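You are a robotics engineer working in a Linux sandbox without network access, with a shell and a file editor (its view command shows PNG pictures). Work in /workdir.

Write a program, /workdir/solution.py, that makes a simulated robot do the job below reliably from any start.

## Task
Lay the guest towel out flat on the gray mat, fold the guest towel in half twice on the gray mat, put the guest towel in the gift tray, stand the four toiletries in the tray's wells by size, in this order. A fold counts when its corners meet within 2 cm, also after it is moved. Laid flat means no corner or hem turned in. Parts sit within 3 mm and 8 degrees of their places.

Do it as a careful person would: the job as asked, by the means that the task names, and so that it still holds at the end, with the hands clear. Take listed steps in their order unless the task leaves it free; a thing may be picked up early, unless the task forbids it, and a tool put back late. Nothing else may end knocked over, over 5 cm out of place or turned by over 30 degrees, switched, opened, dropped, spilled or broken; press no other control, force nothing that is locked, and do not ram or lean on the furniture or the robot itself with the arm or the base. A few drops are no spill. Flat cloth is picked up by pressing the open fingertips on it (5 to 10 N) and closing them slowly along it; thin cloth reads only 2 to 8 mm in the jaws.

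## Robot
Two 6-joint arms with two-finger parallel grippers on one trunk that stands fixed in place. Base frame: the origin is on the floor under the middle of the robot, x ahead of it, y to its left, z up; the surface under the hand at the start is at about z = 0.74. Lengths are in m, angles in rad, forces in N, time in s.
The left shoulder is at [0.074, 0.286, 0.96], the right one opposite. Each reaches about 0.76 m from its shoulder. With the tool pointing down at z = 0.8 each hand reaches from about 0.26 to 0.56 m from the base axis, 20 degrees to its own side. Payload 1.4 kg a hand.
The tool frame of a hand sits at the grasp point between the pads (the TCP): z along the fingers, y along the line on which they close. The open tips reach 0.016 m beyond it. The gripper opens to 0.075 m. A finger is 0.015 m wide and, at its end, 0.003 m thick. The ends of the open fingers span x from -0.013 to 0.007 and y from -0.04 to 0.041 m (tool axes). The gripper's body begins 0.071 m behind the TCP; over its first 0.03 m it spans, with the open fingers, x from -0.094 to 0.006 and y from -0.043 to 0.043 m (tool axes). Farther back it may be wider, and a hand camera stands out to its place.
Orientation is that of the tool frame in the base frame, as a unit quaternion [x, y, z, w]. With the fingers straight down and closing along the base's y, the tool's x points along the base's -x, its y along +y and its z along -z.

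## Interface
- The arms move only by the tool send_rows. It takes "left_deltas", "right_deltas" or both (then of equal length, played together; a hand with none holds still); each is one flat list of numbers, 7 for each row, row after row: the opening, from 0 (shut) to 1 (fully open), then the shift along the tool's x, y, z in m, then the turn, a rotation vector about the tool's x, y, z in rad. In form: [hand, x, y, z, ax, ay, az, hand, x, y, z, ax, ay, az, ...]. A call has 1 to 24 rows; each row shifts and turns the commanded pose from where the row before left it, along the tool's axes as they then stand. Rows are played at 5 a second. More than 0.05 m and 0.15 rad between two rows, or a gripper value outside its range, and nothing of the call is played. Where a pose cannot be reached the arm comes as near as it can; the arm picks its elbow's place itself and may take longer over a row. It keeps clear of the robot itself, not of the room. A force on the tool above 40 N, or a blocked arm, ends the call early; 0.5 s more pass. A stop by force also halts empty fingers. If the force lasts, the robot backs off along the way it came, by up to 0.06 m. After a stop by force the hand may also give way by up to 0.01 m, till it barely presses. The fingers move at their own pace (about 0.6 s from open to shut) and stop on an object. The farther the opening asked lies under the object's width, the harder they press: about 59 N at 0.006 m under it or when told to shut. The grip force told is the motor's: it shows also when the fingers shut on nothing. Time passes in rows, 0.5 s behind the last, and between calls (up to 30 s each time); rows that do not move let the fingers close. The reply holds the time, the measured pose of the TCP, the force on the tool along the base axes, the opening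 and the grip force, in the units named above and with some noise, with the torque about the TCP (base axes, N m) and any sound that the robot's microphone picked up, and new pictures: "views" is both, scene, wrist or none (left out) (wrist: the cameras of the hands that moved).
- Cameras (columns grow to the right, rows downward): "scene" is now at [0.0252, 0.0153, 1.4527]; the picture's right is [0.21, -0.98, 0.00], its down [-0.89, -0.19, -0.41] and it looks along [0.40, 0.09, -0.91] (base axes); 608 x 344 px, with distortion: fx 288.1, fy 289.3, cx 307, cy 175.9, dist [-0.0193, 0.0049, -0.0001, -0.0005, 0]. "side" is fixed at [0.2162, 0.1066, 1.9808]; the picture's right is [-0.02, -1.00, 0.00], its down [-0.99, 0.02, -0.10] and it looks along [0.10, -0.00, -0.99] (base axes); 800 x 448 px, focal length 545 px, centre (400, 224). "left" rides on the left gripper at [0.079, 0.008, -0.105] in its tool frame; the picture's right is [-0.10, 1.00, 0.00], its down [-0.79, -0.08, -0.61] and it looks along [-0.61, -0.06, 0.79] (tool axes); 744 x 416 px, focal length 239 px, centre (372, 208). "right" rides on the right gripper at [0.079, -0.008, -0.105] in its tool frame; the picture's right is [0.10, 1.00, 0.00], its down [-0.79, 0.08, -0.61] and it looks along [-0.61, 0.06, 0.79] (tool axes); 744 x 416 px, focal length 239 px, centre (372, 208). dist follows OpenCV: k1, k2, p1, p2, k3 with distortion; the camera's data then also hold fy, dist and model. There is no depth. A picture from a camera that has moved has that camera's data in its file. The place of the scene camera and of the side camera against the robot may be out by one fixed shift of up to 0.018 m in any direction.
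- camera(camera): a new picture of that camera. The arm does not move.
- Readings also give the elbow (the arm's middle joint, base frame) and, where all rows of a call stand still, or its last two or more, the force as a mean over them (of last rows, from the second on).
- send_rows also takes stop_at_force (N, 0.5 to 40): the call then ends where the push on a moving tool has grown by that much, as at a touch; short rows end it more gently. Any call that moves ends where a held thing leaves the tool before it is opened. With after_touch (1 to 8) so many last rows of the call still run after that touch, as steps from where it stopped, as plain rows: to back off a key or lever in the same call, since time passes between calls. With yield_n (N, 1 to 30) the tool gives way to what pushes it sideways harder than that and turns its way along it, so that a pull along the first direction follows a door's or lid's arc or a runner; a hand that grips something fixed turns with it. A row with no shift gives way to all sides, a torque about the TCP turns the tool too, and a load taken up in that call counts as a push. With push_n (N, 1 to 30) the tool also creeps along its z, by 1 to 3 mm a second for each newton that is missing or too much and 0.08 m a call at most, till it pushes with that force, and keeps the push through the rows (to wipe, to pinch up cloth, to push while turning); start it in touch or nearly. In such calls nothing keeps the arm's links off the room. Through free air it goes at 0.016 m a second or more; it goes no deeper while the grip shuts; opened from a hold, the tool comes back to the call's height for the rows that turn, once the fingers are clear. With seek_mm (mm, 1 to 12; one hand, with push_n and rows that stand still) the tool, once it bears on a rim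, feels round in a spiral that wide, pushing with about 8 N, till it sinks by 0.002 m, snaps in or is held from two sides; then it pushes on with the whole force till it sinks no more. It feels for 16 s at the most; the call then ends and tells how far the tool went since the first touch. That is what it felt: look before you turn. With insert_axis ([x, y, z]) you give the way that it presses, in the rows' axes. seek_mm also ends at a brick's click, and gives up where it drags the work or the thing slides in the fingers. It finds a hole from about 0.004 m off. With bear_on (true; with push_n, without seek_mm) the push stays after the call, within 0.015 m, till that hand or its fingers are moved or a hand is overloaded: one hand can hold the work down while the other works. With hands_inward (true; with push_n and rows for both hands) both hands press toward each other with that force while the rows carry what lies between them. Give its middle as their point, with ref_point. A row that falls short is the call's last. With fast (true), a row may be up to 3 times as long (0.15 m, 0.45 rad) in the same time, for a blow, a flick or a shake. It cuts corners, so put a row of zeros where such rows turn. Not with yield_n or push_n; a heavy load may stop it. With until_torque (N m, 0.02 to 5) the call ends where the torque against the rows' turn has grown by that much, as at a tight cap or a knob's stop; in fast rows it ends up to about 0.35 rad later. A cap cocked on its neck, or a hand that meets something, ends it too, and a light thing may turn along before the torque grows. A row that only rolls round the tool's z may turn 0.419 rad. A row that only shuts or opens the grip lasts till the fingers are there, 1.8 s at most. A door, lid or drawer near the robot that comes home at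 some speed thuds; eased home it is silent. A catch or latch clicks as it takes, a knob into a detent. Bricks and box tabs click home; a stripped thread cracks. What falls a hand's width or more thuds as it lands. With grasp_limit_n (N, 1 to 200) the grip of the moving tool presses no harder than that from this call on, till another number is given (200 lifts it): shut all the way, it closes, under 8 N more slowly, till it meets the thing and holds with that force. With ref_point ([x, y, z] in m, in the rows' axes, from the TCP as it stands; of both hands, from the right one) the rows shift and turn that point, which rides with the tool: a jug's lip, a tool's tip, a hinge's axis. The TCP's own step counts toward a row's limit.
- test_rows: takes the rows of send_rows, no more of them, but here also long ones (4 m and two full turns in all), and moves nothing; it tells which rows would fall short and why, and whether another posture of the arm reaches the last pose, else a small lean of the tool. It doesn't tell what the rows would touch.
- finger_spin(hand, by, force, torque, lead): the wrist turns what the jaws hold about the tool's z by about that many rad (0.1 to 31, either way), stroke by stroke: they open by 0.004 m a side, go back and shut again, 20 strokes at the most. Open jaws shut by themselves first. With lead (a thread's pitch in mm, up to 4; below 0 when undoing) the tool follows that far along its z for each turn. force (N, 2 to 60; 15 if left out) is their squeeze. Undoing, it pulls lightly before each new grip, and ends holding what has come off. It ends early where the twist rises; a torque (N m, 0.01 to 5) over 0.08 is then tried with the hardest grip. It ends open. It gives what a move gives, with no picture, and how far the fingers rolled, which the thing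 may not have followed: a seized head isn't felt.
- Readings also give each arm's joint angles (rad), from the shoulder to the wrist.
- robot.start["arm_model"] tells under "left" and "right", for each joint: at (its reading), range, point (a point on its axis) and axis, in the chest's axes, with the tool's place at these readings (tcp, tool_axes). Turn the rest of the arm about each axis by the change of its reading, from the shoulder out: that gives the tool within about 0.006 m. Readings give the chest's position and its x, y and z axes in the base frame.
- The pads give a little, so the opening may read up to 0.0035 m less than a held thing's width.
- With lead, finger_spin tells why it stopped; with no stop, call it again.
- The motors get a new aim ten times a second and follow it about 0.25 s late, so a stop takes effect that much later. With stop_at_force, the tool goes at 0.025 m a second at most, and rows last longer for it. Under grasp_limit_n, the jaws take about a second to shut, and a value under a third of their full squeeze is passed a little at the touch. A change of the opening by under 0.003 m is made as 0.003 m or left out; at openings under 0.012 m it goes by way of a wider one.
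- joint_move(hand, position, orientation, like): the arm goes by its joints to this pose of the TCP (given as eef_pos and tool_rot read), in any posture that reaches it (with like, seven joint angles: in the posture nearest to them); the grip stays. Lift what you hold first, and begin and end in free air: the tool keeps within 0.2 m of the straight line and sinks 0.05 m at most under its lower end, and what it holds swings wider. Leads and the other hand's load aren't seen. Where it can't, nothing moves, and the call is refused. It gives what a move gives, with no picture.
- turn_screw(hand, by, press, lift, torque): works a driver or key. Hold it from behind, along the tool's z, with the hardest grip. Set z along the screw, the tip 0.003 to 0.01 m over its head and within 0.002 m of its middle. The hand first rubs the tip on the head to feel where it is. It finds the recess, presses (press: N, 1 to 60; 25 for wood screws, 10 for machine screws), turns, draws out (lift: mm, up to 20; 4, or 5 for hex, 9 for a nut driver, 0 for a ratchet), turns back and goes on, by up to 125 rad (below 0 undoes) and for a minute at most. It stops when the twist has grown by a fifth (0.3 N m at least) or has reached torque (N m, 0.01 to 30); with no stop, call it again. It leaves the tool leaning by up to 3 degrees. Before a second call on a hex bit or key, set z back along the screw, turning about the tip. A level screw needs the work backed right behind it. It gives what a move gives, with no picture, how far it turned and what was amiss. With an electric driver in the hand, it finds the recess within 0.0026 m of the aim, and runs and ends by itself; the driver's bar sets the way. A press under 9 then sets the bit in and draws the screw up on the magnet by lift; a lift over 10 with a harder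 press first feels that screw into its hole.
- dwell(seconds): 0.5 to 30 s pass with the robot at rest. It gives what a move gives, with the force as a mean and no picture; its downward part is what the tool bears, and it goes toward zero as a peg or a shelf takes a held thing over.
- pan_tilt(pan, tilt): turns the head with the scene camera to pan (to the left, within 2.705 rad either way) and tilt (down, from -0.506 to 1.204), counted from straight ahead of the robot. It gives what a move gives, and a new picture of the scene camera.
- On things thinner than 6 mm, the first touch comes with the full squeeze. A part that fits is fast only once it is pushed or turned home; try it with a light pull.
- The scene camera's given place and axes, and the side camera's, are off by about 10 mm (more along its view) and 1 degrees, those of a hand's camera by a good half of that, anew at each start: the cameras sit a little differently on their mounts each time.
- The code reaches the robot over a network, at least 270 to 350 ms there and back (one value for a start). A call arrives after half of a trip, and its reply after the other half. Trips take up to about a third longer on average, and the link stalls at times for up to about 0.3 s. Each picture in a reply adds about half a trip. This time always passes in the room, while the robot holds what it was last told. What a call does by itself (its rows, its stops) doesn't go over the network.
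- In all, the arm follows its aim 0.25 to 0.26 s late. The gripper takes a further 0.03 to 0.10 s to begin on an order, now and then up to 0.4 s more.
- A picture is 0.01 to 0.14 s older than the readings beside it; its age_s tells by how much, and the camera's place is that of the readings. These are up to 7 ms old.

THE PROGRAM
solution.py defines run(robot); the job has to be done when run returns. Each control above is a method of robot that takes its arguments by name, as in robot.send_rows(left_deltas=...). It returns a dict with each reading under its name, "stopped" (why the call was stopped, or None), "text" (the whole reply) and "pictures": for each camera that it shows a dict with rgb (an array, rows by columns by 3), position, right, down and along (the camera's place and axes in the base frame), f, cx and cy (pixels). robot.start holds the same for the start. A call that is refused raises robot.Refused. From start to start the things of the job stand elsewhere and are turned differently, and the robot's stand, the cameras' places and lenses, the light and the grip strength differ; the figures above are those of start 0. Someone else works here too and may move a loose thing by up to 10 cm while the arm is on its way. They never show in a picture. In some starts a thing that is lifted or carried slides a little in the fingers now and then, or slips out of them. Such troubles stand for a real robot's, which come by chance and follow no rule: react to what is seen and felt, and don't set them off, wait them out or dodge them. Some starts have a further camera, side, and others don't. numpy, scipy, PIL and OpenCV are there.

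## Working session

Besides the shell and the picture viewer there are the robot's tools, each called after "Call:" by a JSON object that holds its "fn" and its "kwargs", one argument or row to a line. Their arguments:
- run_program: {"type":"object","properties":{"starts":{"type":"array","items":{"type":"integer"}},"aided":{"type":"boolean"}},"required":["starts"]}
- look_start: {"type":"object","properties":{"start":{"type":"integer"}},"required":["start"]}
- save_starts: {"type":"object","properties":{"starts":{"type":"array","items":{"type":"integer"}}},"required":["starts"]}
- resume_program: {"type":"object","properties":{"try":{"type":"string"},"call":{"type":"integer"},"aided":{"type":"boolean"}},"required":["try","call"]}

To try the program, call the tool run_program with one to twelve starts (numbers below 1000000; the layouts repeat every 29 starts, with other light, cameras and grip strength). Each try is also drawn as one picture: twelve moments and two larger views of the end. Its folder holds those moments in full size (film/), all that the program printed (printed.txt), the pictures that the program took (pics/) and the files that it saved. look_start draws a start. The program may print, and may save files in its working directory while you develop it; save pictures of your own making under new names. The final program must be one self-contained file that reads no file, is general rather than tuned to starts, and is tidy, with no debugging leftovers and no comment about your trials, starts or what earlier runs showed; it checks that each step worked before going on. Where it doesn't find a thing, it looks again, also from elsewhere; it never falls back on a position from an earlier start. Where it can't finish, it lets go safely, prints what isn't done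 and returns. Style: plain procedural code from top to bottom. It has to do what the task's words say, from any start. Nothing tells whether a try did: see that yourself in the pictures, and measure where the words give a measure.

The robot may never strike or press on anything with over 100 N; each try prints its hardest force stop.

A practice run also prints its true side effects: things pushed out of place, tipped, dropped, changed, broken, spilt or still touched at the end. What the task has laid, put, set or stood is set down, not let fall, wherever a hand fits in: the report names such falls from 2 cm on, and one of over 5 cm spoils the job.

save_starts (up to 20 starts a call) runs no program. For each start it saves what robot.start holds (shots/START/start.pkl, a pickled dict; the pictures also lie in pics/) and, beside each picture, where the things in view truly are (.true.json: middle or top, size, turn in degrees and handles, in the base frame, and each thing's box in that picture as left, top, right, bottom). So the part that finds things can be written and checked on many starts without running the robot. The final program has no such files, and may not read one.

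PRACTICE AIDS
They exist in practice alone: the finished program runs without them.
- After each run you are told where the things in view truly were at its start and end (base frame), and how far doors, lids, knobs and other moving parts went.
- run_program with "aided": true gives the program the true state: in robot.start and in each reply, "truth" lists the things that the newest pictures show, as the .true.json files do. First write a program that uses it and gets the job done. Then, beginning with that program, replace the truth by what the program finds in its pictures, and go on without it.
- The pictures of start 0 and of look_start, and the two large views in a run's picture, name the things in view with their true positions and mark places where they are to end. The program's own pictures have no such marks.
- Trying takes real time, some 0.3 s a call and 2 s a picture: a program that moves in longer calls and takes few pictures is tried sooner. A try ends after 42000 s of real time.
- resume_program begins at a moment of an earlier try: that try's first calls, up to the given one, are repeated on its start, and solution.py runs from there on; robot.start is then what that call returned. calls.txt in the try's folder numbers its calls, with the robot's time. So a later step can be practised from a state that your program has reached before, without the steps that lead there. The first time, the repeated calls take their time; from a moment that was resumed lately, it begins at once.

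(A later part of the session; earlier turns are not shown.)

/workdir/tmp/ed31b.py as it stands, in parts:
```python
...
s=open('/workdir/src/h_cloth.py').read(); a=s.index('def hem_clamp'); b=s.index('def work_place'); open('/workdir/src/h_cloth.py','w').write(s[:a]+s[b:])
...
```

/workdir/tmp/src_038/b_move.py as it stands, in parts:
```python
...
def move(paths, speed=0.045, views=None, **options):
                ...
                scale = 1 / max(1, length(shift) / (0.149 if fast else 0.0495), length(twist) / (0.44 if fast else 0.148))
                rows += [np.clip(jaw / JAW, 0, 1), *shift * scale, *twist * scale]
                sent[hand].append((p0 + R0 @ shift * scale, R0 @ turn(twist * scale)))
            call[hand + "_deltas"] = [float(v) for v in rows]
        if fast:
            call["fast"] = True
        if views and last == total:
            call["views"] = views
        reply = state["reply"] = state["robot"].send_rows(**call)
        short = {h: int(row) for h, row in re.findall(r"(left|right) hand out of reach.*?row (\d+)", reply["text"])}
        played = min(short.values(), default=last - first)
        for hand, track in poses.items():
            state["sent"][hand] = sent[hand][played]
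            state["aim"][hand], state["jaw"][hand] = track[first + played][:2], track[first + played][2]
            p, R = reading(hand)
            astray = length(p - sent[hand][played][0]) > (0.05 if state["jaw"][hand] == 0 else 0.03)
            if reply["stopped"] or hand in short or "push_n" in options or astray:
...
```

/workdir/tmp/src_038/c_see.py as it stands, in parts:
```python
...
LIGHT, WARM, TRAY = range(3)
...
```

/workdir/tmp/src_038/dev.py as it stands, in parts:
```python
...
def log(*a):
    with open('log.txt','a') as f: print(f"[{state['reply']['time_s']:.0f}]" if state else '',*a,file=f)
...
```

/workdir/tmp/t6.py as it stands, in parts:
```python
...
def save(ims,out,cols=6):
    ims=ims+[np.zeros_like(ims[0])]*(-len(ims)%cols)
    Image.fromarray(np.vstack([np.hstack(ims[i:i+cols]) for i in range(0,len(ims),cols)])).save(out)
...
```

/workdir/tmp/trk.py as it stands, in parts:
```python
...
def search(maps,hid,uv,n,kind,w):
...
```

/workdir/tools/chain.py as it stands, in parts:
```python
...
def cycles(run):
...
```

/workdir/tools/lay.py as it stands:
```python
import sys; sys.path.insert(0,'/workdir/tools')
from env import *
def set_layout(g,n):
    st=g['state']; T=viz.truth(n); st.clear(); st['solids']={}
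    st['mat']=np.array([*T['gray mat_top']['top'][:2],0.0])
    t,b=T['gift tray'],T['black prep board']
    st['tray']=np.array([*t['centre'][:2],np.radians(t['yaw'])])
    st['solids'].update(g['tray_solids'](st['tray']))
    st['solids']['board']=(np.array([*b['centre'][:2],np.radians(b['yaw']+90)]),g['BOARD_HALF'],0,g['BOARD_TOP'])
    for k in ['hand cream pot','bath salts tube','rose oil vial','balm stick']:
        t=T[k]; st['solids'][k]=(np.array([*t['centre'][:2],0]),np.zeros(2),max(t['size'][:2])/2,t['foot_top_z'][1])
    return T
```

```bash
cd /workdir; awk '/\[468\] plan pot/,/\[568\] stock/' runs/038_start5232/log.txt | sed 's/np.float64//g; s/send_rows //; s/real=[0-9]* //' | cut -c1-215 | head -90
```

```text
[468] plan pot ((1.392833401662119), 'right', (-0.2), array([ 0.4947, -0.0673,  0.7565]))
  #188 t=472.1 {'right_deltas': 13, 'fast': True, 'views': 'wrist'} r [0.212, -0.0527, 0.845] F[-1.6, -0.6, 2.1] w0.0745 g0.1   ['222_right.png']
[472] close pot 1.5 2 1.0 off [-1.7  6.   1. ] tilt 0/0
  #189 t=476.0 {'right_deltas': 9, 'fast': True, 'views': 'wrist'} r [0.2039, -0.0512, 0.8154] F[-0.2, -0.2, 3.6] w0.0745 g0.1   ['223_right.png']
[476] close pot 1.18 2 0.64 off [ 4.9  7.7 -3.3] tilt 0/14
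  #190 t=479.6 {'right_deltas': 8} r [0.2172, -0.0415, 0.8166] F[2.3, 1.8, 6.2] w0.0745 g0.1   []
  #191 t=482.3 {'right_deltas': 8} r [0.2174, -0.0449, 0.7884] F[-0.6, -1.3, 3.1] w0.0685 g0.2   []
  #192 t=484.4 {'grasp_limit_n': 40.0, 'right_deltas': 3, 'views': 'wrist'} r [0.2171, -0.0444, 0.7879] F[4.2, 1.9, 1.8] w0.0512 g37.1   ['226_right.png']
[484] gripped 0.0512 37.1 [ 0.0004 -0.0018 -0.001 ]
[484] slid 0.08436269395601957 0.30872475782983555
[484] held pot [0.0006 0.0003 0.0737] [ 0.3109  0.0022 -0.9504] 0.31 off [  1.7   9.6 -32.9] tilt 7/90
  #193 t=491.0 {'push_n': 3.0, 'insert_axis': [-0.19862844496671328, -0.0053654649968965795, 0.9800601780684042], 'right_deltas': 24} r [0.2167, -0.0444, 0.7876] F[3.1, 0.0, 7.3] w0.0512 g37.7   []
  #194 t=494.3 {'grasp_limit_n': 200, 'right_deltas': 11, 'views': 'wrist'} r [0.217, -0.0428, 0.8444] F[0.8, -0.1, -3.9] w0.075 g0.0   ['228_right.png']
[494] close pot 0.94 1 0.58 off [ -5.5 -33.3  -3.5] tilt 97/89
[494] AGAIN pot
  #195 t=498.2 {'right_deltas': 11, 'fast': True} r [0.2633, -0.4847, 0.9739] F[4.0, -2.7, -0.4] w0.075 g0.1   []
  #196 t=None camera {'camera': 'scene'}   ['231_scene.png']
[498] stock [0.403  0.0076 4.838 ] [('pot', 'off [ -5.5 -33.3  -3.5] tilt 97/89'), ('tube', 'off [0.7 4.5 0. ] tilt 0/0'), ('balm', 'off [ 8.3  0.6 -9.2] tilt 0/0'), ('vial', 'off [4.4 2.4 0. ] tilt 0/0')]
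[498] plan pot ((6.777182087070023), 'left', -0.8, array([0.3   , 0.17  , 0.7413]))
  #197 t=503.0 {'left_deltas': 17, 'fast': True, 'views': 'wrist'} l [0.2053, -0.0593, 0.8573] F[-3.3, 4.3, 1.0] w0.0748 g0.1  ["NOTE left hand out of reach, approached as far as the arm can: row 14 (row 14: the arm
  #198 t=504.6 {'left_deltas': 3, 'fast': True, 'views': 'wrist'} l [0.2049, -0.0605, 0.8584] F[-2.9, 2.5, 1.0] w0.0748 g0.0   ['233_left.png']
[505] close pot 0.46 1 0.52 off [ -2.3 -24.   -0.1] tilt 109/89
[505] plan pot ((13.072943054344801), 'right', 0.9, array([ 0.24, -0.05,  0.75]))
  #199 t=510.1 {'left_deltas': 15, 'fast': True} l [0.0971, 0.5344, 0.9684] F[-1.7, -6.9, -2.1] w0.0748 g0.0   []
  #200 t=513.6 {'right_deltas': 13, 'fast': True, 'views': 'wrist'} r [0.2055, -0.0794, 0.8402] F[-1.6, -0.2, 2.9] w0.0748 g0.0   ['235_right.png']
[514] close pot 0.91 2 0.44 off [-29.7 -26.   -3.1] tilt 87/89
[514] plan pot ((13.941140377628537), 'right', 0.9, array([ 0.24, -0.03,  0.75]))
  #201 t=519.4 {'right_deltas': 18, 'fast': True, 'views': 'wrist'} r [0.1796, -0.0739, 0.8444] F[-1.0, -0.2, 3.2] w0.075 g0.1  ["NOTE right hand out of reach, approached as far as the arm can: row 15 (row 15: the a
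  #202 t=521.0 {'right_deltas': 3, 'fast': True, 'views': 'wrist'} r [0.1796, -0.0719, 0.8444] F[-3.5, -1.9, 2.6] w0.075 g0.0   ['237_right.png']
[521] close pot 0.55 2 0.49 off [-2.3  2.  -1.3] tilt 34/89
[521] plan pot ((1.67200910952725), 'right', (-0.30000000000000004), array([ 0.4947, -0.0673,  0.7565]))
  #203 t=524.1 {'right_deltas': 9, 'fast': True, 'views': 'wrist'} r [0.1795, -0.0732, 0.8422] F[2.3, 2.5, -1.3] w0.075 g0.1  ["NOTE right hand out of reach, approached as far as the arm can: row 1 (row 1: the arm w
  #204 t=525.8 {'right_deltas': 8, 'fast': True, 'views': 'wrist'} r [0.1917, -0.059, 0.8487] F[5.5, 1.7, -2.2] w0.075 g0.0  ["NOTE right hand out of reach, approached as far as the arm can: row 3 (row 3: the arm wo
  #205 t=527.0 {'right_deltas': 5, 'fast': True, 'views': 'wrist'} r [0.1928, -0.0582, 0.8478] F[5.2, 1.3, -2.0] w0.075 g0.1  ["NOTE right hand out of reach, approached as far as the arm can: row 1 (row 1: the arm w
  #206 t=528.8 {'right_deltas': 4, 'fast': True, 'views': 'wrist'} r [0.1927, -0.0582, 0.8478] F[5.4, 2.4, -2.0] w0.075 g0.1   ['242_right.png']
[529] close pot 0.87 2 0.49 off [-7.9  1.3  2.4] tilt 34/89
  #207 t=531.4 {'right_deltas': 9, 'fast': True, 'views': 'wrist'} r [0.1926, -0.0582, 0.8478] F[4.3, 3.0, -1.6] w0.075 g0.0  ["NOTE right hand out of reach, approached as far as the arm can: row 2 (row 2: the arm w
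  #208 t=532.7 {'right_deltas': 7, 'fast': True, 'views': 'wrist'} r [0.1926, -0.0582, 0.8478] F[4.2, 1.1, -2.5] w0.075 g0.0  ["NOTE right hand out of reach, approached as far as the arm can: row 1 (row 1: the arm w
  #209 t=533.9 {'right_deltas': 6, 'fast': True, 'views': 'wrist'} r [0.1926, -0.0582, 0.8479] F[3.9, 2.1, -2.0] w0.075 g0.1  ["NOTE right hand out of reach, approached as far as the arm can: row 1 (row 1: the arm w
  #210 t=535.2 {'right_deltas': 5, 'fast': True, 'views': 'wrist'} r [0.1926, -0.0582, 0.8479] F[3.7, 1.7, -2.5] w0.075 g0.1  ["NOTE right hand out of reach, approached as far as the arm can: row 1 (row 1: the arm w
  #211 t=537.0 {'right_deltas': 4, 'fast': True, 'views': 'wrist'} r [0.1926, -0.0582, 0.8479] F[3.3, 0.9, -2.1] w0.075 g0.0   ['247_right.png']
[537] close pot 0.87 2 0.48 off [-7.9  0.7  3.4] tilt 34/89
  #212 t=539.4 {'right_deltas': 8} r [0.1926, -0.0582, 0.8479] F[2.9, 0.0, -2.0] w0.075 g0.0  ["NOTE right hand out of reach, approached as far as the arm can: row 1 (row 1: the arm would meet the robot's body; shor
  #213 t=540.4 {'right_deltas': 7} r [0.1926, -0.0582, 0.8479] F[4.2, 0.1, -0.6] w0.075 g0.1  ["NOTE right hand out of reach, approached as far as the arm can: row 1 (row 1: the arm would meet the robot's body; shor
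  #214 t=541.6 {'right_deltas': 6} r [0.1926, -0.0582, 0.848] F[3.0, 1.4, -2.1] w0.075 g0.1  ["NOTE right hand out of reach, approached as far as the arm can: row 2 (row 2: the arm would meet the robot's body; short
  #215 t=542.7 {'right_deltas': 4} r [0.1926, -0.0582, 0.848] F[2.6, 1.3, -1.2] w0.075 g0.0  ["NOTE right hand out of reach, approached as far as the arm can: row 1 (row 1: the arm would meet the robot's body; short
  #216 t=544.1 {'right_deltas': 3} r [0.1926, -0.0582, 0.848] F[2.4, 0.7, -1.6] w0.075 g0.0   []
  #217 t=545.4 {'right_deltas': 8} r [0.1927, -0.0583, 0.848] F[0.7, 0.4, -0.7] w0.069 g0.0  ["NOTE right hand out of reach, approached as far as the arm can: row 2 (row 2: the arm would meet the robot's body; short
  #218 t=546.5 {'right_deltas': 6} r [0.1929, -0.0585, 0.8479] F[-1.0, -0.8, -0.5] w0.069 g0.0  ["NOTE right hand out of reach, approached as far as the arm can: row 1 (row 1: the arm would meet the robot's body; sh
  #219 t=547.6 {'right_deltas': 5} r [0.1929, -0.0584, 0.8479] F[-1.6, -1.8, 0.4] w0.069 g0.1  ["NOTE right hand out of reach, approached as far as the arm can: row 1 (row 1: the arm would meet the robot's body; sho
  #220 t=548.7 {'right_deltas': 4} r [0.1929, -0.0584, 0.8479] F[-1.5, -0.6, -0.2] w0.069 g0.1  ["NOTE right hand out of reach, approached as far as the arm can: row 1 (row 1: the arm would meet the robot's body; sh
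  #221 t=549.7 {'right_deltas': 3} r [0.193, -0.0584, 0.8479] F[-0.8, -0.7, -0.5] w0.069 g0.1  ["NOTE right hand out of reach, approached as far as the arm can: row 1 (row 1: the arm would meet the robot's body; sho
  #222 t=550.9 {'right_deltas': 2} r [0.193, -0.0584, 0.8479] F[-0.3, -1.4, 0.3] w0.069 g0.0   []
  #223 t=551.9 {'right_deltas': 8} r [0.193, -0.0584, 0.8479] F[-0.6, -0.5, 0.4] w0.069 g0.0  ["NOTE right hand out of reach, approached as far as the arm can: row 1 (row 1: the arm would meet the robot's body; shor
  #224 t=553.0 {'right_deltas': 7} r [0.193, -0.0583, 0.8479] F[-1.0, -1.4, -0.7] w0.069 g0.1  ["NOTE right hand out of reach, approached as far as the arm can: row 1 (row 1: the arm would meet the robot's body; sho
  #225 t=554.2 {'right_deltas': 6} r [0.1931, -0.0583, 0.8479] F[-1.0, -0.5, 0.5] w0.069 g0.0  ["NOTE right hand out of reach, approached as far as the arm can: row 2 (row 2: the arm would meet the robot's body; sho
  #226 t=555.3 {'right_deltas': 4} r [0.1931, -0.0583, 0.8479] F[-0.4, -0.2, 0.2] w0.069 g0.0  ["NOTE right hand out of reach, approached as far as the arm can: row 1 (row 1: the arm would meet the robot's body; sho
  #227 t=556.8 {'right_deltas': 3} r [0.1931, -0.0583, 0.8479] F[-1.2, -0.4, 1.7] w0.069 g0.0   []
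  #228 t=560.1 {'grasp_limit_n': 40.0, 'right_deltas': 3, 'views': 'wrist'} r [0.194, -0.0572, 0.848] F[0.9, -0.2, 1.1] w0.0 g0.2   ['265_right.png']
[560] gripped 0.0 0.2 [-0.0021 -0.0034  0.0595]
  #229 t=563.5 {'grasp_limit_n': 200, 'right_deltas': 11, 'views': 'wrist'} r [0.1993, -0.0498, 0.7898] F[-1.5, -3.3, 0.2] w0.0745 g0.0   ['266_right.png']
[564] close pot 0.99 2 0.46 off [-6.4  3.2 -0.1] tilt 34/89
[564] AGAIN pot
  #230 t=568.3 {'right_deltas': 12, 'fast': True} r [0.2559, -0.4861, 0.9802] F[-1.7, 1.6, -3.5] w0.0745 g0.1   []
  #231 t=None camera {'camera': 'scene'}   ['268_scene.png']
[568] stock [0.4036 0.0074 4.8441] [('pot', 'off [ -3.3 -31.1  -0.7] tilt 90/89'), ('tube', 'off [0.7 4.5 0. ] tilt 0/0'), ('balm', 'off [-0.9  4.2  1.1] tilt 90/90'), ('vial', 'off [4.4 2.4 0. ] tilt 0/0')]
```

```bash
cd /workdir; P=runs/038_start5232/pics; python tools/montage.py tmp/m.png 2 $P/222_right.png $P/223_right.png $P/226_right.png $P/228_right.png $P/231_scene.png $P/268_scene.png 2>&1 | tail -2 || cat tools/montage.py; cat src/j_things.py | sed -n 1,139p
```

```text
                                                      ~~~~~^^^^^^^^^^^^^
ValueError: could not convert string to float: 'runs/038_start5232/pics/222_right.png'


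# ---------------------------------------------------------------- seeing the toiletries

# the body's radius and length; the cap's radius and lower end; the whole height; how deep the fingertips reach down;
# how high the foot's rounded edge shows
TOILETRIES = {"pot": (0.0253, 0.035, 0.0255, 0.035, 0.046, 0.022, 0.001),
              "tube": (0.0185, 0.049, 0.0175, 0.0515, 0.058, 0.028, 0.0),
              "vial": (0.0142, 0.043, 0.0108, 0.0525, 0.07, 0.04, 0.002),
              "balm": (0.0108, 0.044, 0.011, 0.045, 0.065, 0.03, 0.001)}


def own_colour(view, name):
    """How much each pixel looks like this toiletry's telling colour: gold, teal, dark red or pink."""
    red, yellow = view["red"], view["yellow"]
    if name == "pot":
        return ramp(yellow - red, 0.2, 0.42)
    if name == "tube":
        return ramp(-red, 0.06, 0.18)
    reddish = ramp(red - yellow, 0.18, 0.42) * ramp(red + 0.5 * yellow, 0.08, 0.24)
    return reddish * ramp(red, 0.75, 0.55) if name == "balm" else reddish


def upright(axis):
    """Axes whose z is this axis."""
    return Rotation.align_vectors([axis], [UP])[0].as_matrix()


def thing_outline(name, eye):
    """Points and tangents of the edges that a toiletry shows to an eye, all in its own frame."""
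    radius, shoulder, cap, neck, height, _, heel = TOILETRIES[name]
    parts, points, tangents = ((radius, heel, shoulder), (cap, neck, height)), [], []
    for r, z in ((radius, heel), (cap, neck), (cap, height)):
        out = ray(np.arange(0, 2 * np.pi, 0.002 / r))
        points.append(at(out * r, z))
        tangents.append(at(left_of(out), 0.0))
    for r, low, high in parts:
        heights = np.arange(low + 0.001, high, 0.002)
        for side in ray(heading(eye) + np.array([1, -1]) * np.arccos(min(r / length(eye[:2]), 1))):
            points.append(at(np.tile(side * r, (len(heights), 1)), heights))
            tangents.append(np.tile(UP, (len(heights), 1)))
    points, tangents = np.vstack(points), np.vstack(tangents)
    sight = points[:, None] + unit(eye - points)[:, None] * np.arange(1, 40)[:, None] * 0.0015
    hidden = sum((length(sight[..., :2]) < r - 0.0003) & (sight[..., 2] > low) & (sight[..., 2] < high) for r, low, high in parts)
    return points[~hidden.any(1)], tangents[~hidden.any(1)]


def grain(layers, faint):
    """The edges in layers of a picture as two maps: the cosine and the sine of twice their direction."""
    dx, dy = (np.dstack([cv2.Sobel(layer, cv2.CV_32F, *order) / 8 for layer in layers]) for order in ((1, 0), (0, 1)))
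    strength = length(np.dstack([dx, dy])) + 1e-6
    ridge = (strength / cv2.dilate(strength, np.ones((5, 5), np.uint8))) ** 2
    return np.dstack([(dy ** 2 - dx ** 2).sum(2), -2 * (dx * dy).sum(2)]) * (ridge / strength / np.hypot(strength, faint))[..., None]


def fit_thing(view, name, foot, axes, spread):
    """A toiletry's foot and axes as a picture tells, and how well its outline then lies on edges.

    The spread is that of its middle along its own axes, and of its tilts about the first two."""
    edges = grain([view["light"], 2 * view["red"], 2 * view["yellow"]], 0.04)
    edges += 0.6 * grain([cv2.GaussianBlur(own_colour(view, name), (0, 0), 0.8)], 0.15)
    half, chance = UP * TOILETRIES[name][4] / 2, np.random.default_rng(0)
    mean, shape = np.zeros(5), np.diag(spread) * 1.3
    for count, blur in zip([5000, 2000] + [400] * 8, np.geomspace(2.0, 0.6, 10)):
        tried = mean + chance.normal(size=(count, 5)) @ shape.T * (np.arange(count) > 0)[:, None]
        turned = axes @ Rotation.from_rotvec(tried[:, 2:] @ np.eye(3, k=-1)).as_matrix()
        feet = foot + (tried[:, :3] + half) @ axes.T - turned @ half
        points, tangents = thing_outline(name, (view["p"] - feet[0]) @ turned[0])
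        pixels = project(view, feet[:, None] + points @ turned.transpose(0, 2, 1))
        run = project(view, feet[0] + (points + tangents * 1e-3) @ turned[0].T) - pixels[0]
        twice = ray(2 * np.arctan2(run[:, 1], run[:, 0])) * length(run)[:, None] / length(run).sum()
        soft = cv2.GaussianBlur(edges, (0, 0), blur) * np.hypot(blur, 1)
        agrees = sum(sample(soft[..., k], pixels) @ twice[:, k] for k in range(2))
        best = tried[np.argsort(0.012 * ((tried / spread) ** 2).sum(1) - agrees)[:30]]
        mean, shape = best[:5].mean(0), np.linalg.cholesky(1.3 * np.cov(best.T) + 0.05 * shape @ shape.T)
    return feet[0], turned[0], agrees[0]


def ground(xy):
    """The height of what a toiletry would rest on at this place."""
    return max([MAT_TOP] + [top for name, (pose, half, _, top) in state["solids"].items()
                            if name not in TOILETRIES and box_distance(in_frame(xy, pose), half) < 0])


def thing_pixels(view, name, foot, axes):
    """The pixels that show a toiletry's body, and those that show its cap."""
    radius, _, top_radius, neck, height = TOILETRIES[name][:5]
    ring = ray(np.arange(16) * np.pi / 8)
    body, cap = (covered(view, foot + np.vstack([at(ring * r, a), at(ring * r, b)]) @ axes.T)
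                 for r, a, b in ((radius, 0.0, neck), (top_radius, neck, height)))
    return (body & ~cap, cap) if (view["p"] - foot) @ axes[:, 2] > neck else (body, cap & ~body)


def find_thing(view, name, middle, size):
    """The foot and axes of a toiletry that stands or lies around a place, or None."""
    radius, height = TOILETRIES[name][::4]
    own = (own_colour(view, name) * ~view["hidden"]).astype(np.float32)
    grid = plan_grid(0.004, middle - size, middle + size)
    blobs = ndimage.gaussian_filter(sample(own, project(view, at(grid, RIM))), 2)
    peaks = (blobs == ndimage.maximum_filter(blobs, 11)) & (blobs > 0.05)
    best = 0.4, None
    for spot in grid[peaks][np.argsort(-blobs[peaks])[:3]]:
        pixel = project(view, at(spot, RIM))
        reach = int(0.06 * view["f"][0] / max((at(spot, RIM) - view["p"]) @ view["R"][:, 2], 0.08))

        def patch(image, times):
            return cv2.getRectSubPix(image.astype(np.float32), (2 * times * reach + 1,) * 2, tuple(np.round(pixel)))
        layers = [patch(image, 2) for image in (own, own, view["light"])]
        for axis in (UP, *at(ray(np.arange(24) * np.pi / 12), 0.0)):
            axes, level = upright(axis), ground(spot) + (height / 2 if axis[2] else radius)
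            centre = on_level(view, np.round(pixel), level)
            body, cap = (patch(part, 1) > 0.5 for part in thing_pixels(view, name, centre - axis * height / 2, axes))
            coloured = {"pot": cap, "balm": body | cap}.get(name, body)
            contrast = (share(cap) - share(body)) * min(cap.sum(), body.sum(), 1)
            inside, around, shade = (cv2.filter2D(layer, -1, weights.astype(np.float32))[reach:-reach, reach:-reach]
                                     for layer, weights in zip(layers, (coloured, grown(body | cap, reach // 3), contrast)))
            fits = inside / (0.3 * coloured.sum() + 0.7 * around + 1)
            score = fits * (1 + 0.4 * np.clip(shade, -1, 1)) * (1 + 0.15 * axis[2])
            if score.max() > best[0]:
                shift = np.array(np.unravel_index(score.argmax(), score.shape))[::-1] - reach
                best = score.max(), (on_level(view, np.round(pixel) + shift, level) - axis * height / 2, axes)
    state['score']=best[0]
    return best[1]


def note_thing(name, foot, axes):
    """Keep a toiletry's pose, and the room that it takes."""
    radius, height = TOILETRIES[name][::4]
    axis = axes[:, 2]
    middle, flat = foot + axis * height / 2, length(axis[:2])
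    state["things"][name] = foot, axes
    state["solids"][name] = (np.append(middle[:2], heading(axis)), np.array([height / 2 * flat, 0.0]), radius,
                             middle[2] + height / 2 * abs(axis[2]) + radius * flat)


def without_things(view, names):
    """The picture with these toiletries blanked out."""
    parts = [part for name in names for part in thing_pixels(view, name, *state["things"][name])]
    return {**view, "hidden": view["hidden"] | grown(np.any(parts, 0), 2)} if parts else view
```

```bash
cd /workdir; P=runs/038_start5232/pics; python tools/montage.py tmp/m.png 2 1 $P/222_right.png $P/223_right.png $P/226_right.png $P/228_right.png $P/231_scene.png $P/268_scene.png 2>&1 | tail -2; head -5 tools/montage.py
```

```text
import sys, numpy as np
from PIL import Image, ImageDraw
def montage(files, out, cols=3, scale=1.0, crop=None, labels=None):
    ims=[]
    for i,f in enumerate(files):
```

View /workdir/tmp/m.png

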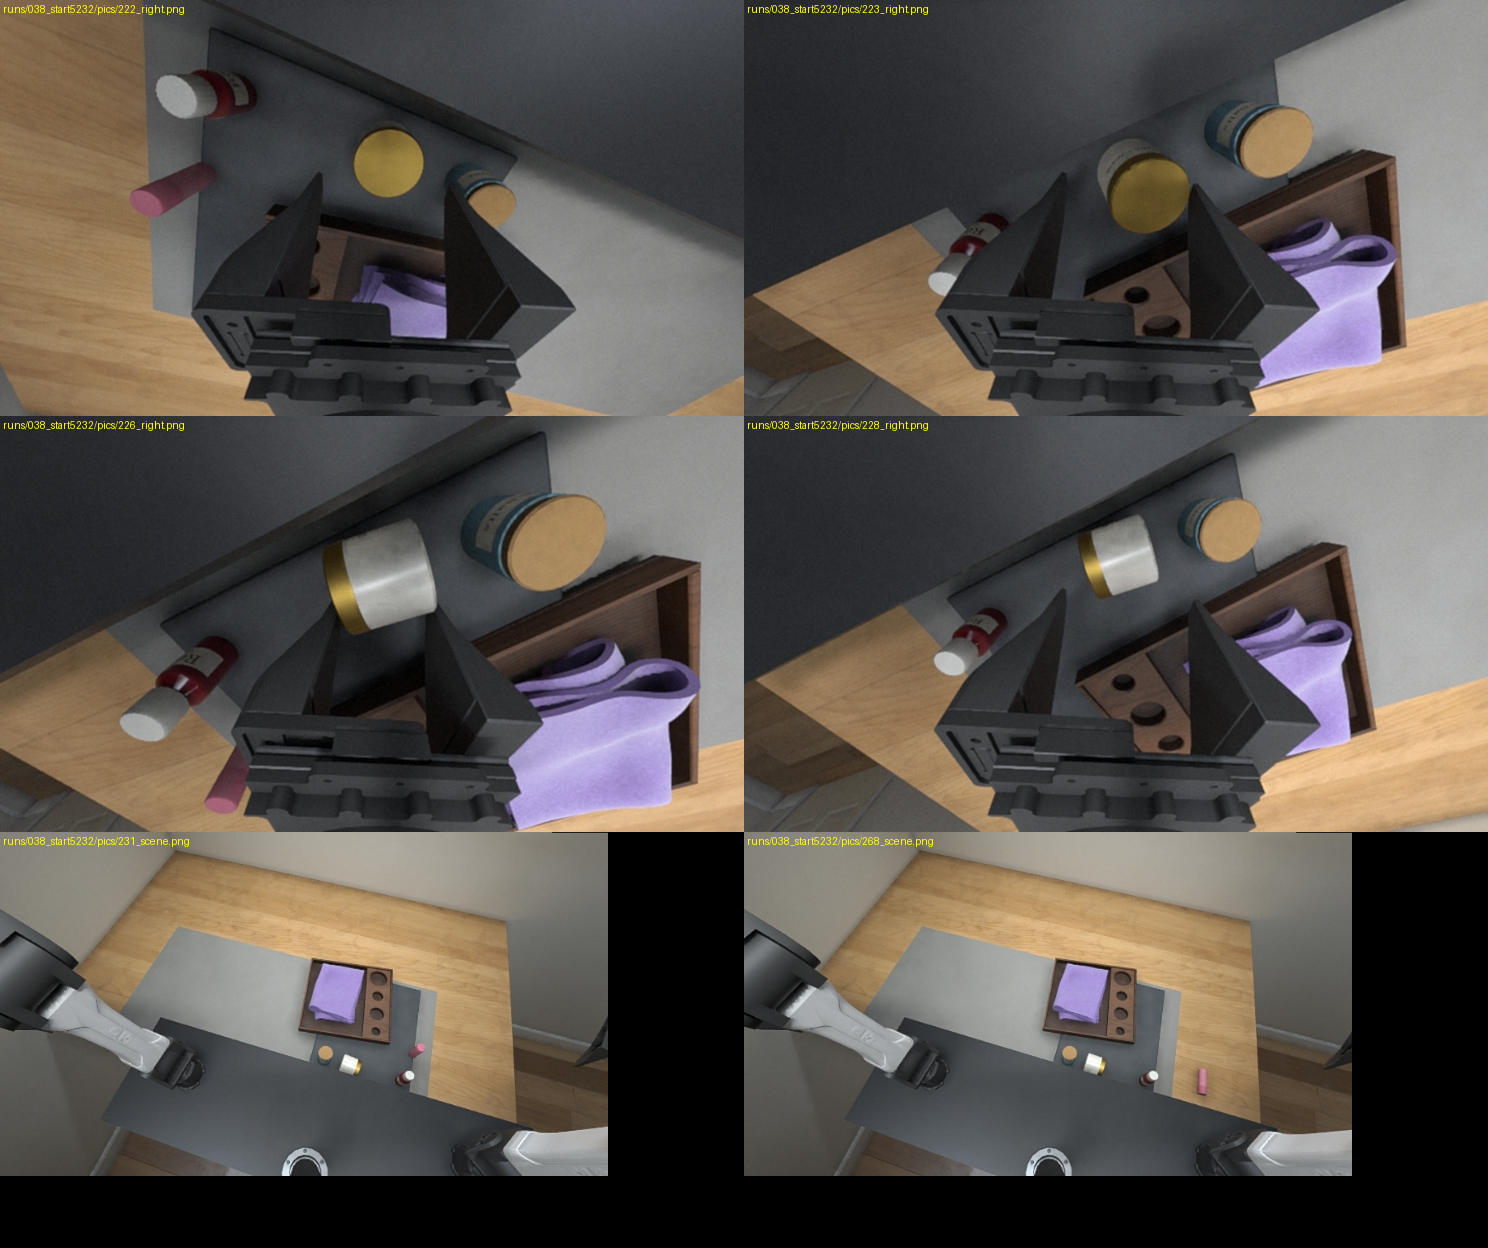

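```bash
cd /workdir; for r in 036 038; do for d in runs/${r}_start*; do grep -v '^  #' $d/log.txt | grep -E "\] (carry|lies|slip|hanging)" | awk -v s=${d: -4} '/carry/{c=$0; sub(/.*carry /,"",c); n=1; next} /hanging/{h=$3; next} /slip/&&n==1{sl=$0; sub(/.*slip /,"",sl); next} /lies/&&n==1{sub(/lies /,""); print s,$0,"|",c,"|",sl; n=0}' | python -c "
import sys,re
for l in sys.stdin:
    l=re.sub(r'-?\d+\.\d+(e-?\d+)?',lambda m:'%.3f'%float(m[0]),l); print(re.sub(r' +',' ',l).replace('0.','.').strip()[:230])"; done; echo; done
```

```text
4524 [586] [-.018 .007] -.193 [.011 .038 ] [ .013 -.016] | left 1 [.121 . . ] [-1.524 . . ] .750 .750 [ .410 -.063 3.188] | [ .003 -.003 .036] [-1.502 .765 .020] .015
4554 [758] [-.014 .007] -.104 [.015 .044] [ .019 -.004] | left 1 [.091 . . ] [-1.525 . . ] .700 .450 [.407 .061 3.187] | [ .002 -.001 .031] [-1.521 .708 .003 ] .016
4585 [488] [-.016 .007] -.245 [.007 .035] [ .010 -.013] | left 1 [.107 . . ] [-1.468 . . ] .700 .750 [ .456 -.002 3.244] | [ .005 -.003 .034] [-1.458 .721 .013] .013
4615 [1605] [-.013 .018] -.203 [ .001 -.008] [.010 .035] | left -1 [1.166 . . ] [.088 . . ] .750 .450 [ .399 -.014 1.659] | [.003 .001 .029] [ .081 -.752 .011] .013
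4682 [939] [-.011 .002] -.159 [.003 .029] [ .019 -.001] | left 1 [. . .] [-1.521 . . ] .700 1.100 [ .404 -.017 3.191] | [ .001 -.001 .031 ] [-1.522 .711 -.001] .015
4713 [1796] [-.011 .007] -.169 [.007 .030 ] [ .012 -.010] | left 1 [.103 . . ] [-1.519 . . ] .700 .750 [.512 .084 3.193] | [ .003 -.004 .035] [-1.500 .716 .022] .013
4809 [305] [-.009 .010] -.147 [.006 .026] [ .008 -.002] | left 1 [.111 . . ] [-1.520 . . ] .700 1.100 [.452 .103 3.192] | [ .004 -.003 .035] [-1.512 .717 .010] .014
4839 [655] [-.013 .004] -.099 [.002 .039] [ .016 -.003 ] | left -1 [1.166 . . ] [.475 . . ] .750 .450 [.500 .042 2.046] | [.004 .001 .033] [ .461 -.757 .023] .015

4905 [1802] [-.003 .010] -.232 [.010 .008] [.009 .030 ] | left -1 [-.165 . . ] [.207 . . ] .750 .450 [ .400 -.014 1.778 ] | [.003 . .031 ] [ .200 -.749 .017] .016
4940 [353] [-.004 .007] -.125 [.008 .031] [.012 .004] | left -1 [.392 . . ] [.125 . . ] .750 .450 [.516 .051 1.696] | [ .002 -.000 .030] [ .105 -.755 .022] .019
4940 [1058] [-.000 .006] -.141 [.007 .026] [.017 .006] | left -1 [.435 . . ] [.125 . . ] .750 .450 [.516 .051 1.696] | [ .002 -.001 .029] [ .109 -.760 .018] .016
4940 [1832] [-.007 .010] -.154 [.007 .036] [.013 .004] | left -1 [.401 . . ] [.125 . . ] .750 .450 [.516 .053 1.696] | [.003 .000 .030] [ .110 -.760 .015] .019
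4975 [940] [-.007 .012] -.267 [.003 .032] [.006 .002] | left -1 [-.197 . . ] [.195 . . ] .750 .450 [ .538 -.109 1.766] | [ .002 -.000 .034] [ .173 -.762 .026] .017
4975 [1587] [-.006 .005] -.138 [.003 .031] [.016 .001] | left -1 [.421 . . ] [.195 . . ] .750 .450 [ .538 -.110 1.766] | [.003 .002 .033] [ .179 -.751 .022] .018
5006 [357] [-.003 .012] -.233 [.006 .030] [.003 .006] | left -1 [. . .] [.286 . . ] .750 .450 [.553 .037 1.857] | [.005 .001 .034] [ .260 -.753 .033] .017
5042 [784] [.002 .011] -.095 [.007 .026 ] [.015 .005] | left 1 [.071 . . ] [-2.547 -.120 . ] .750 .450 [.502 .042 2.166] | [.002 .000 .033] [-2.509 .760 -.127] .015
5042 [1697] [.001 .008] -.246 [.006 .027] [.010 .008] | left 1 [.057 . . ] [-2.547 -.120 . ] .750 .450 [.502 .042 2.166] | [ .004 -.003 .035] [-2.513 .775 -.133] .013
5074 [642] [.002 .016] -.086 [.009 .028] [.011 .005] | left -1 [.488 . . ] [-.039 . . ] .750 .450 [.496 .009 1.532] | [.002 .000 .031] [-.061 -.757 .018] .017
5089 [330] [-.008 .012] -.122 [.014 .038] [.015 .001] | left 1 [.088 . . ] [-1.410 . . ] .650 1.100 [.460 .035 3.302] | [ .004 -.002 .035] [-1.395 .670 .018] .017
5089 [1673] [-.001 .006] -.249 [.013 .021] [.016 .005] | left 1 [. . .] [-1.410 . . ] .600 1.100 [.457 .035 3.302] | [ .002 -.005 .033] [-1.399 .606 .017] .015
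5210 [322] [-.003 .006] -.188 [.009 .025] [.020 .000] | left 1 [.124 . . ] [-1.383 . . ] .700 .750 [.499 .004 3.330] | [ .003 -.003 .035] [-1.368 .716 .016] .014
5210 [1228] [-.003 .008] -.224 [.013 .022] [.016 .000] | left 1 [.022 . . ] [-1.383 . . ] .700 .750 [.499 .004 3.330] | [ .001 -.001 .033] [-1.380 .706 .006] .014
5232 [460] [-.001 .013] -.279 [.015 .029] [.007 .005] | left 1 [.082 . . ] [-1.278 . . ] .750 .450 [.406 .056 3.435] | [.003 .001 .031] [-1.266 .768 .003] .016
```

```bash
cd /workdir; python - <<'EOF'
import glob,re,sys
sys.path.insert(0,'tools')
from PIL import Image,ImageDraw
ims=[]
for d in sorted(glob.glob('runs/038_start*')):
    L=open(d+'/log.txt').read().split('\n')
    for i,l in enumerate(L):
        if '] TRAY' in l:
            for k in L[i+1:i+12]:
                m=re.search(r"'(\d+_(left|right)\.png)'",k)
                if m: ims.append((d[-4:]+l,d+'/pics/'+m[1])); break
print(len(ims))
W=Image.new('RGB',(4*420,4*300))
for n,(t,f) in enumerate(ims[:16]):
    im=Image.open(f).crop((162,0,582,300)); ImageDraw.Draw(im).text((3,3),t,fill='yellow'); W.paste(im,(n%4*420,n//4*300))
W.save('tmp/m.png')
EOF
```

```text
15
```

View /workdir/tmp/m.png

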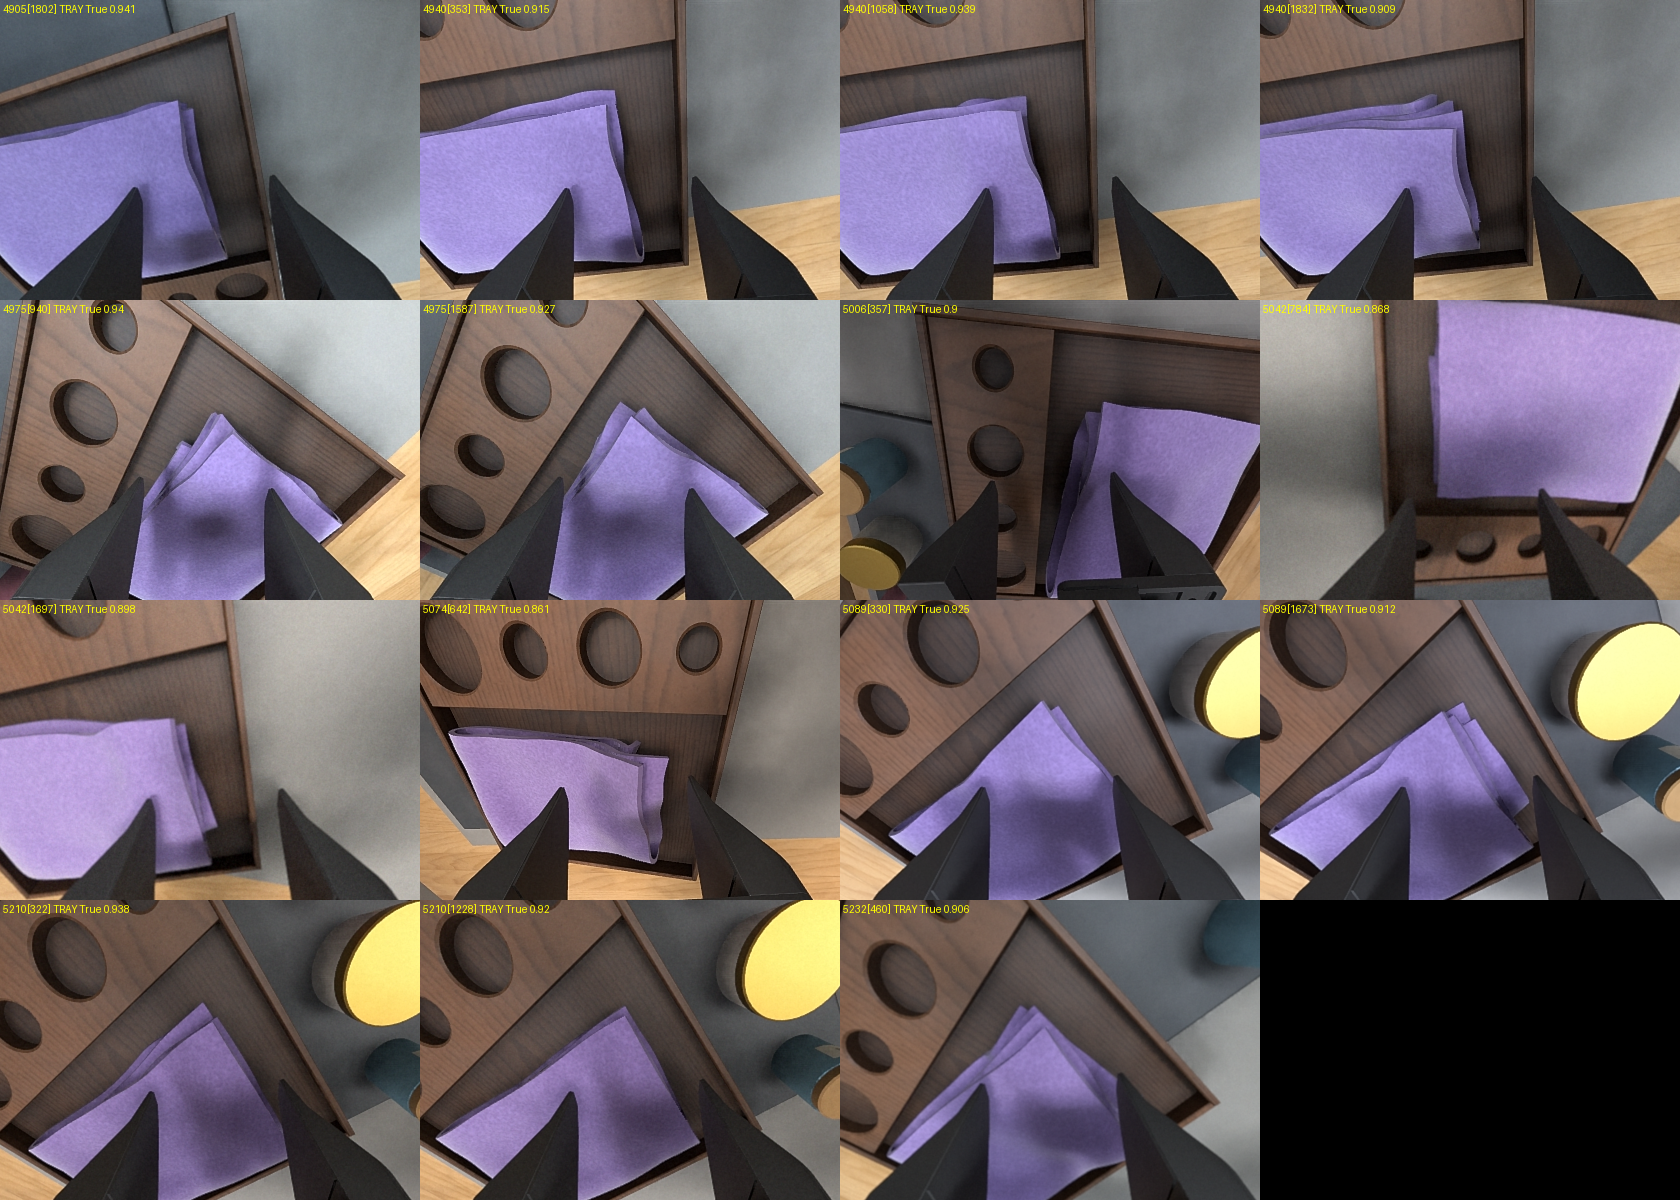

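```bash
cd /workdir; ls runs | cut -d_ -f1 | uniq -c | tail -14 | tr '\n' ' '; echo; cat > tmp/cs.py <<'EOF'
import sys,numpy as np; sys.path.insert(0,'tools')
from chain import cycles
np.set_printoptions(precision=2,suppress=True,linewidth=200)
for run in sys.argv[1:]:
    try: C=cycles(run)
    except Exception as e: print(run,'err',e); continue
    by={}
    for c in C:
        st=c['st']
        if 'tray' not in st: continue
        pre=[st[k] for k in('fold2','stroke','slide','again') if k in st]; pre=max(pre,key=lambda s:s['t'] if s['t']<st['tray']['t'] else -1)
        d=st['tray']['o']-pre['o']; by.setdefault(c.get('carry'),[]).append([*d.T.ravel(),st['tray']['z'].max(),c.get('hang',0)])
    for k,v in by.items():
        v=np.array(v); print(run,k,len(v),'med',np.median(v,0),'sd',v.std(0)[:6])
        if k!='l1' or len(sys.argv)<4:
            for r in v: print('          ',r)
    F=np.array([[*c['R'],*c['L'],*c['st']['fold2']['o'][2],*c['st']['fold2']['o'][1]] for c in C if 'fold2' in c['st']])
    if len(F): print(run,'R,L,T,3',len(F),np.median(F,0),1.48*np.median(abs(F-np.median(F,0)),0))
EOF
python tmp/cs.py 031 032 033 034 035 036 038 2>&1 | cut -c1-170
```

```text
     12 025      12 026      12 027      12 028      12 029      12 030      12 031      12 032      12 033      12 034      12 035      12 036      12 037      12 038 
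032 l1 8 med [0.91 0.82 1.16 0.64 0.73 1.34 1.7  0.  ] sd [6.33 6.59 6.64 3.53 2.87 2.71]
032 l-1 2 med [ 1.46  1.36  1.03 -0.45 -0.3   0.62  2.1   0.  ] sd [0.22 0.37 0.44 0.14 0.23 0.52]
           [ 1.68  1.73  1.46 -0.31 -0.07  1.14  2.7   0.  ]
           [ 1.24  0.99  0.59 -0.59 -0.53  0.1   1.5   0.  ]
032 R,L,T,3 12 [-0.76 -0.32 -1.14 -0.46 -0.5   1.24  0.32  0.56] [0.39 0.6  0.07 0.37 0.88 0.53 0.51 0.82]
033 l1 7 med [1.74 1.96 2.27 0.34 0.79 1.64 1.9  0.  ] sd [0.47 0.58 0.52 0.45 0.63 0.91]
033 l-1 1 med [ 6.81 -2.3   1.04 -4.83 -4.39 -3.6   2.6   0.  ] sd [0. 0. 0. 0. 0. 0.]
           [ 6.81 -2.3   1.04 -4.83 -4.39 -3.6   2.6   0.  ]
033 R,L,T,3 11 [-0.69  0.01 -0.8  -0.15 -1.03 -0.72  0.39 -0.72] [0.23 0.42 0.31 0.18 0.57 0.98 0.27 0.71]
034 l1 11 med [ 1.15  1.53  1.98  0.39  0.54  1.26  2.   12.6 ] sd [0.53 0.56 0.79 0.55 0.63 0.77]
034 l-1 1 med [15.07 14.84 16.53 -1.99 -1.87 -1.9   1.1   9.1 ] sd [0. 0. 0. 0. 0. 0.]
           [15.07 14.84 16.53 -1.99 -1.87 -1.9   1.1   9.1 ]
034 R,L,T,3 19 [-0.99  0.41 -0.46 -0.22 -1.29  0.05  0.34 -0.41] [0.27 0.71 0.41 0.48 0.77 0.74 0.4  0.75]
035 l1 13 med [ 1.    0.6   1.2   0.11  0.16  1.1   1.9  16.2 ] sd [0.67 0.8  0.96 0.48 0.33 0.46]
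035 R,L,T,3 17 [-0.15  0.2  -0.93  0.22 -1.07 -0.29  0.17  0.03] [0.37 0.59 0.44 0.33 0.56 0.79 0.47 0.78]
036 l1 6 med [ 0.7   0.56  1.05  0.24  0.21  0.77  1.95 15.45] sd [0.18 0.49 0.74 0.28 0.35 0.42]
036 l-1 2 med [ 1.17  0.98  1.22  0.41  0.63  1.3   2.8  15.5 ] sd [0.04 0.08 0.39 0.46 0.57 0.81]
           [ 1.13  0.9   0.83  0.87  1.2   2.11  3.6  13.4 ]
           [ 1.21  1.07  1.61 -0.05  0.06  0.49  2.   17.6 ]
036 R,L,T,3 23 [-0.45 -0.35 -1.   -0.39 -1.16 -0.    0.11 -0.42] [0.37 0.73 0.41 0.69 0.39 0.74 0.37 0.71]
038 l-1 8 med [ 1.08  1.49  2.28  0.12  0.1   0.62  3.6  19.2 ] sd [1.01 1.08 1.2  0.41 0.29 0.35]
           [ 0.43  0.34  0.45  0.26  0.3   0.88  2.9  19.  ]
           [ 0.9   0.49  1.18  0.06  0.12  0.79  2.4  19.8 ]
           [ 0.77  1.5   2.31  0.27  0.49  0.83  3.8  16.3 ]
           [ 1.26  1.48  2.32 -0.04  0.08  0.28  4.2  20.2 ]
           [ 3.63  3.55  4.54 -0.43 -0.26 -0.15  3.7  20.1 ]
           [ 2.28  2.52  3.54  0.18  0.07  0.25  3.5  18.4 ]
           [ 0.7   0.56  1.88  0.58  0.75  0.82  2.9  19.4 ]
           [ 2.03  2.39  2.24 -0.79  0.03  0.46  4.7  18.9 ]
038 l1 7 med [ 1.13  0.92  1.5   0.05  0.33  0.9   1.8  16.2 ] sd [0.44 0.44 0.6  0.34 0.4  0.57]
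038 R,L,T,3 32 [-0.48 -0.16 -1.18  0.15 -1.14 -0.92  0.12 -0.74] [0.22 0.77 0.25 0.48 0.51 0.79 0.45 0.62]
```

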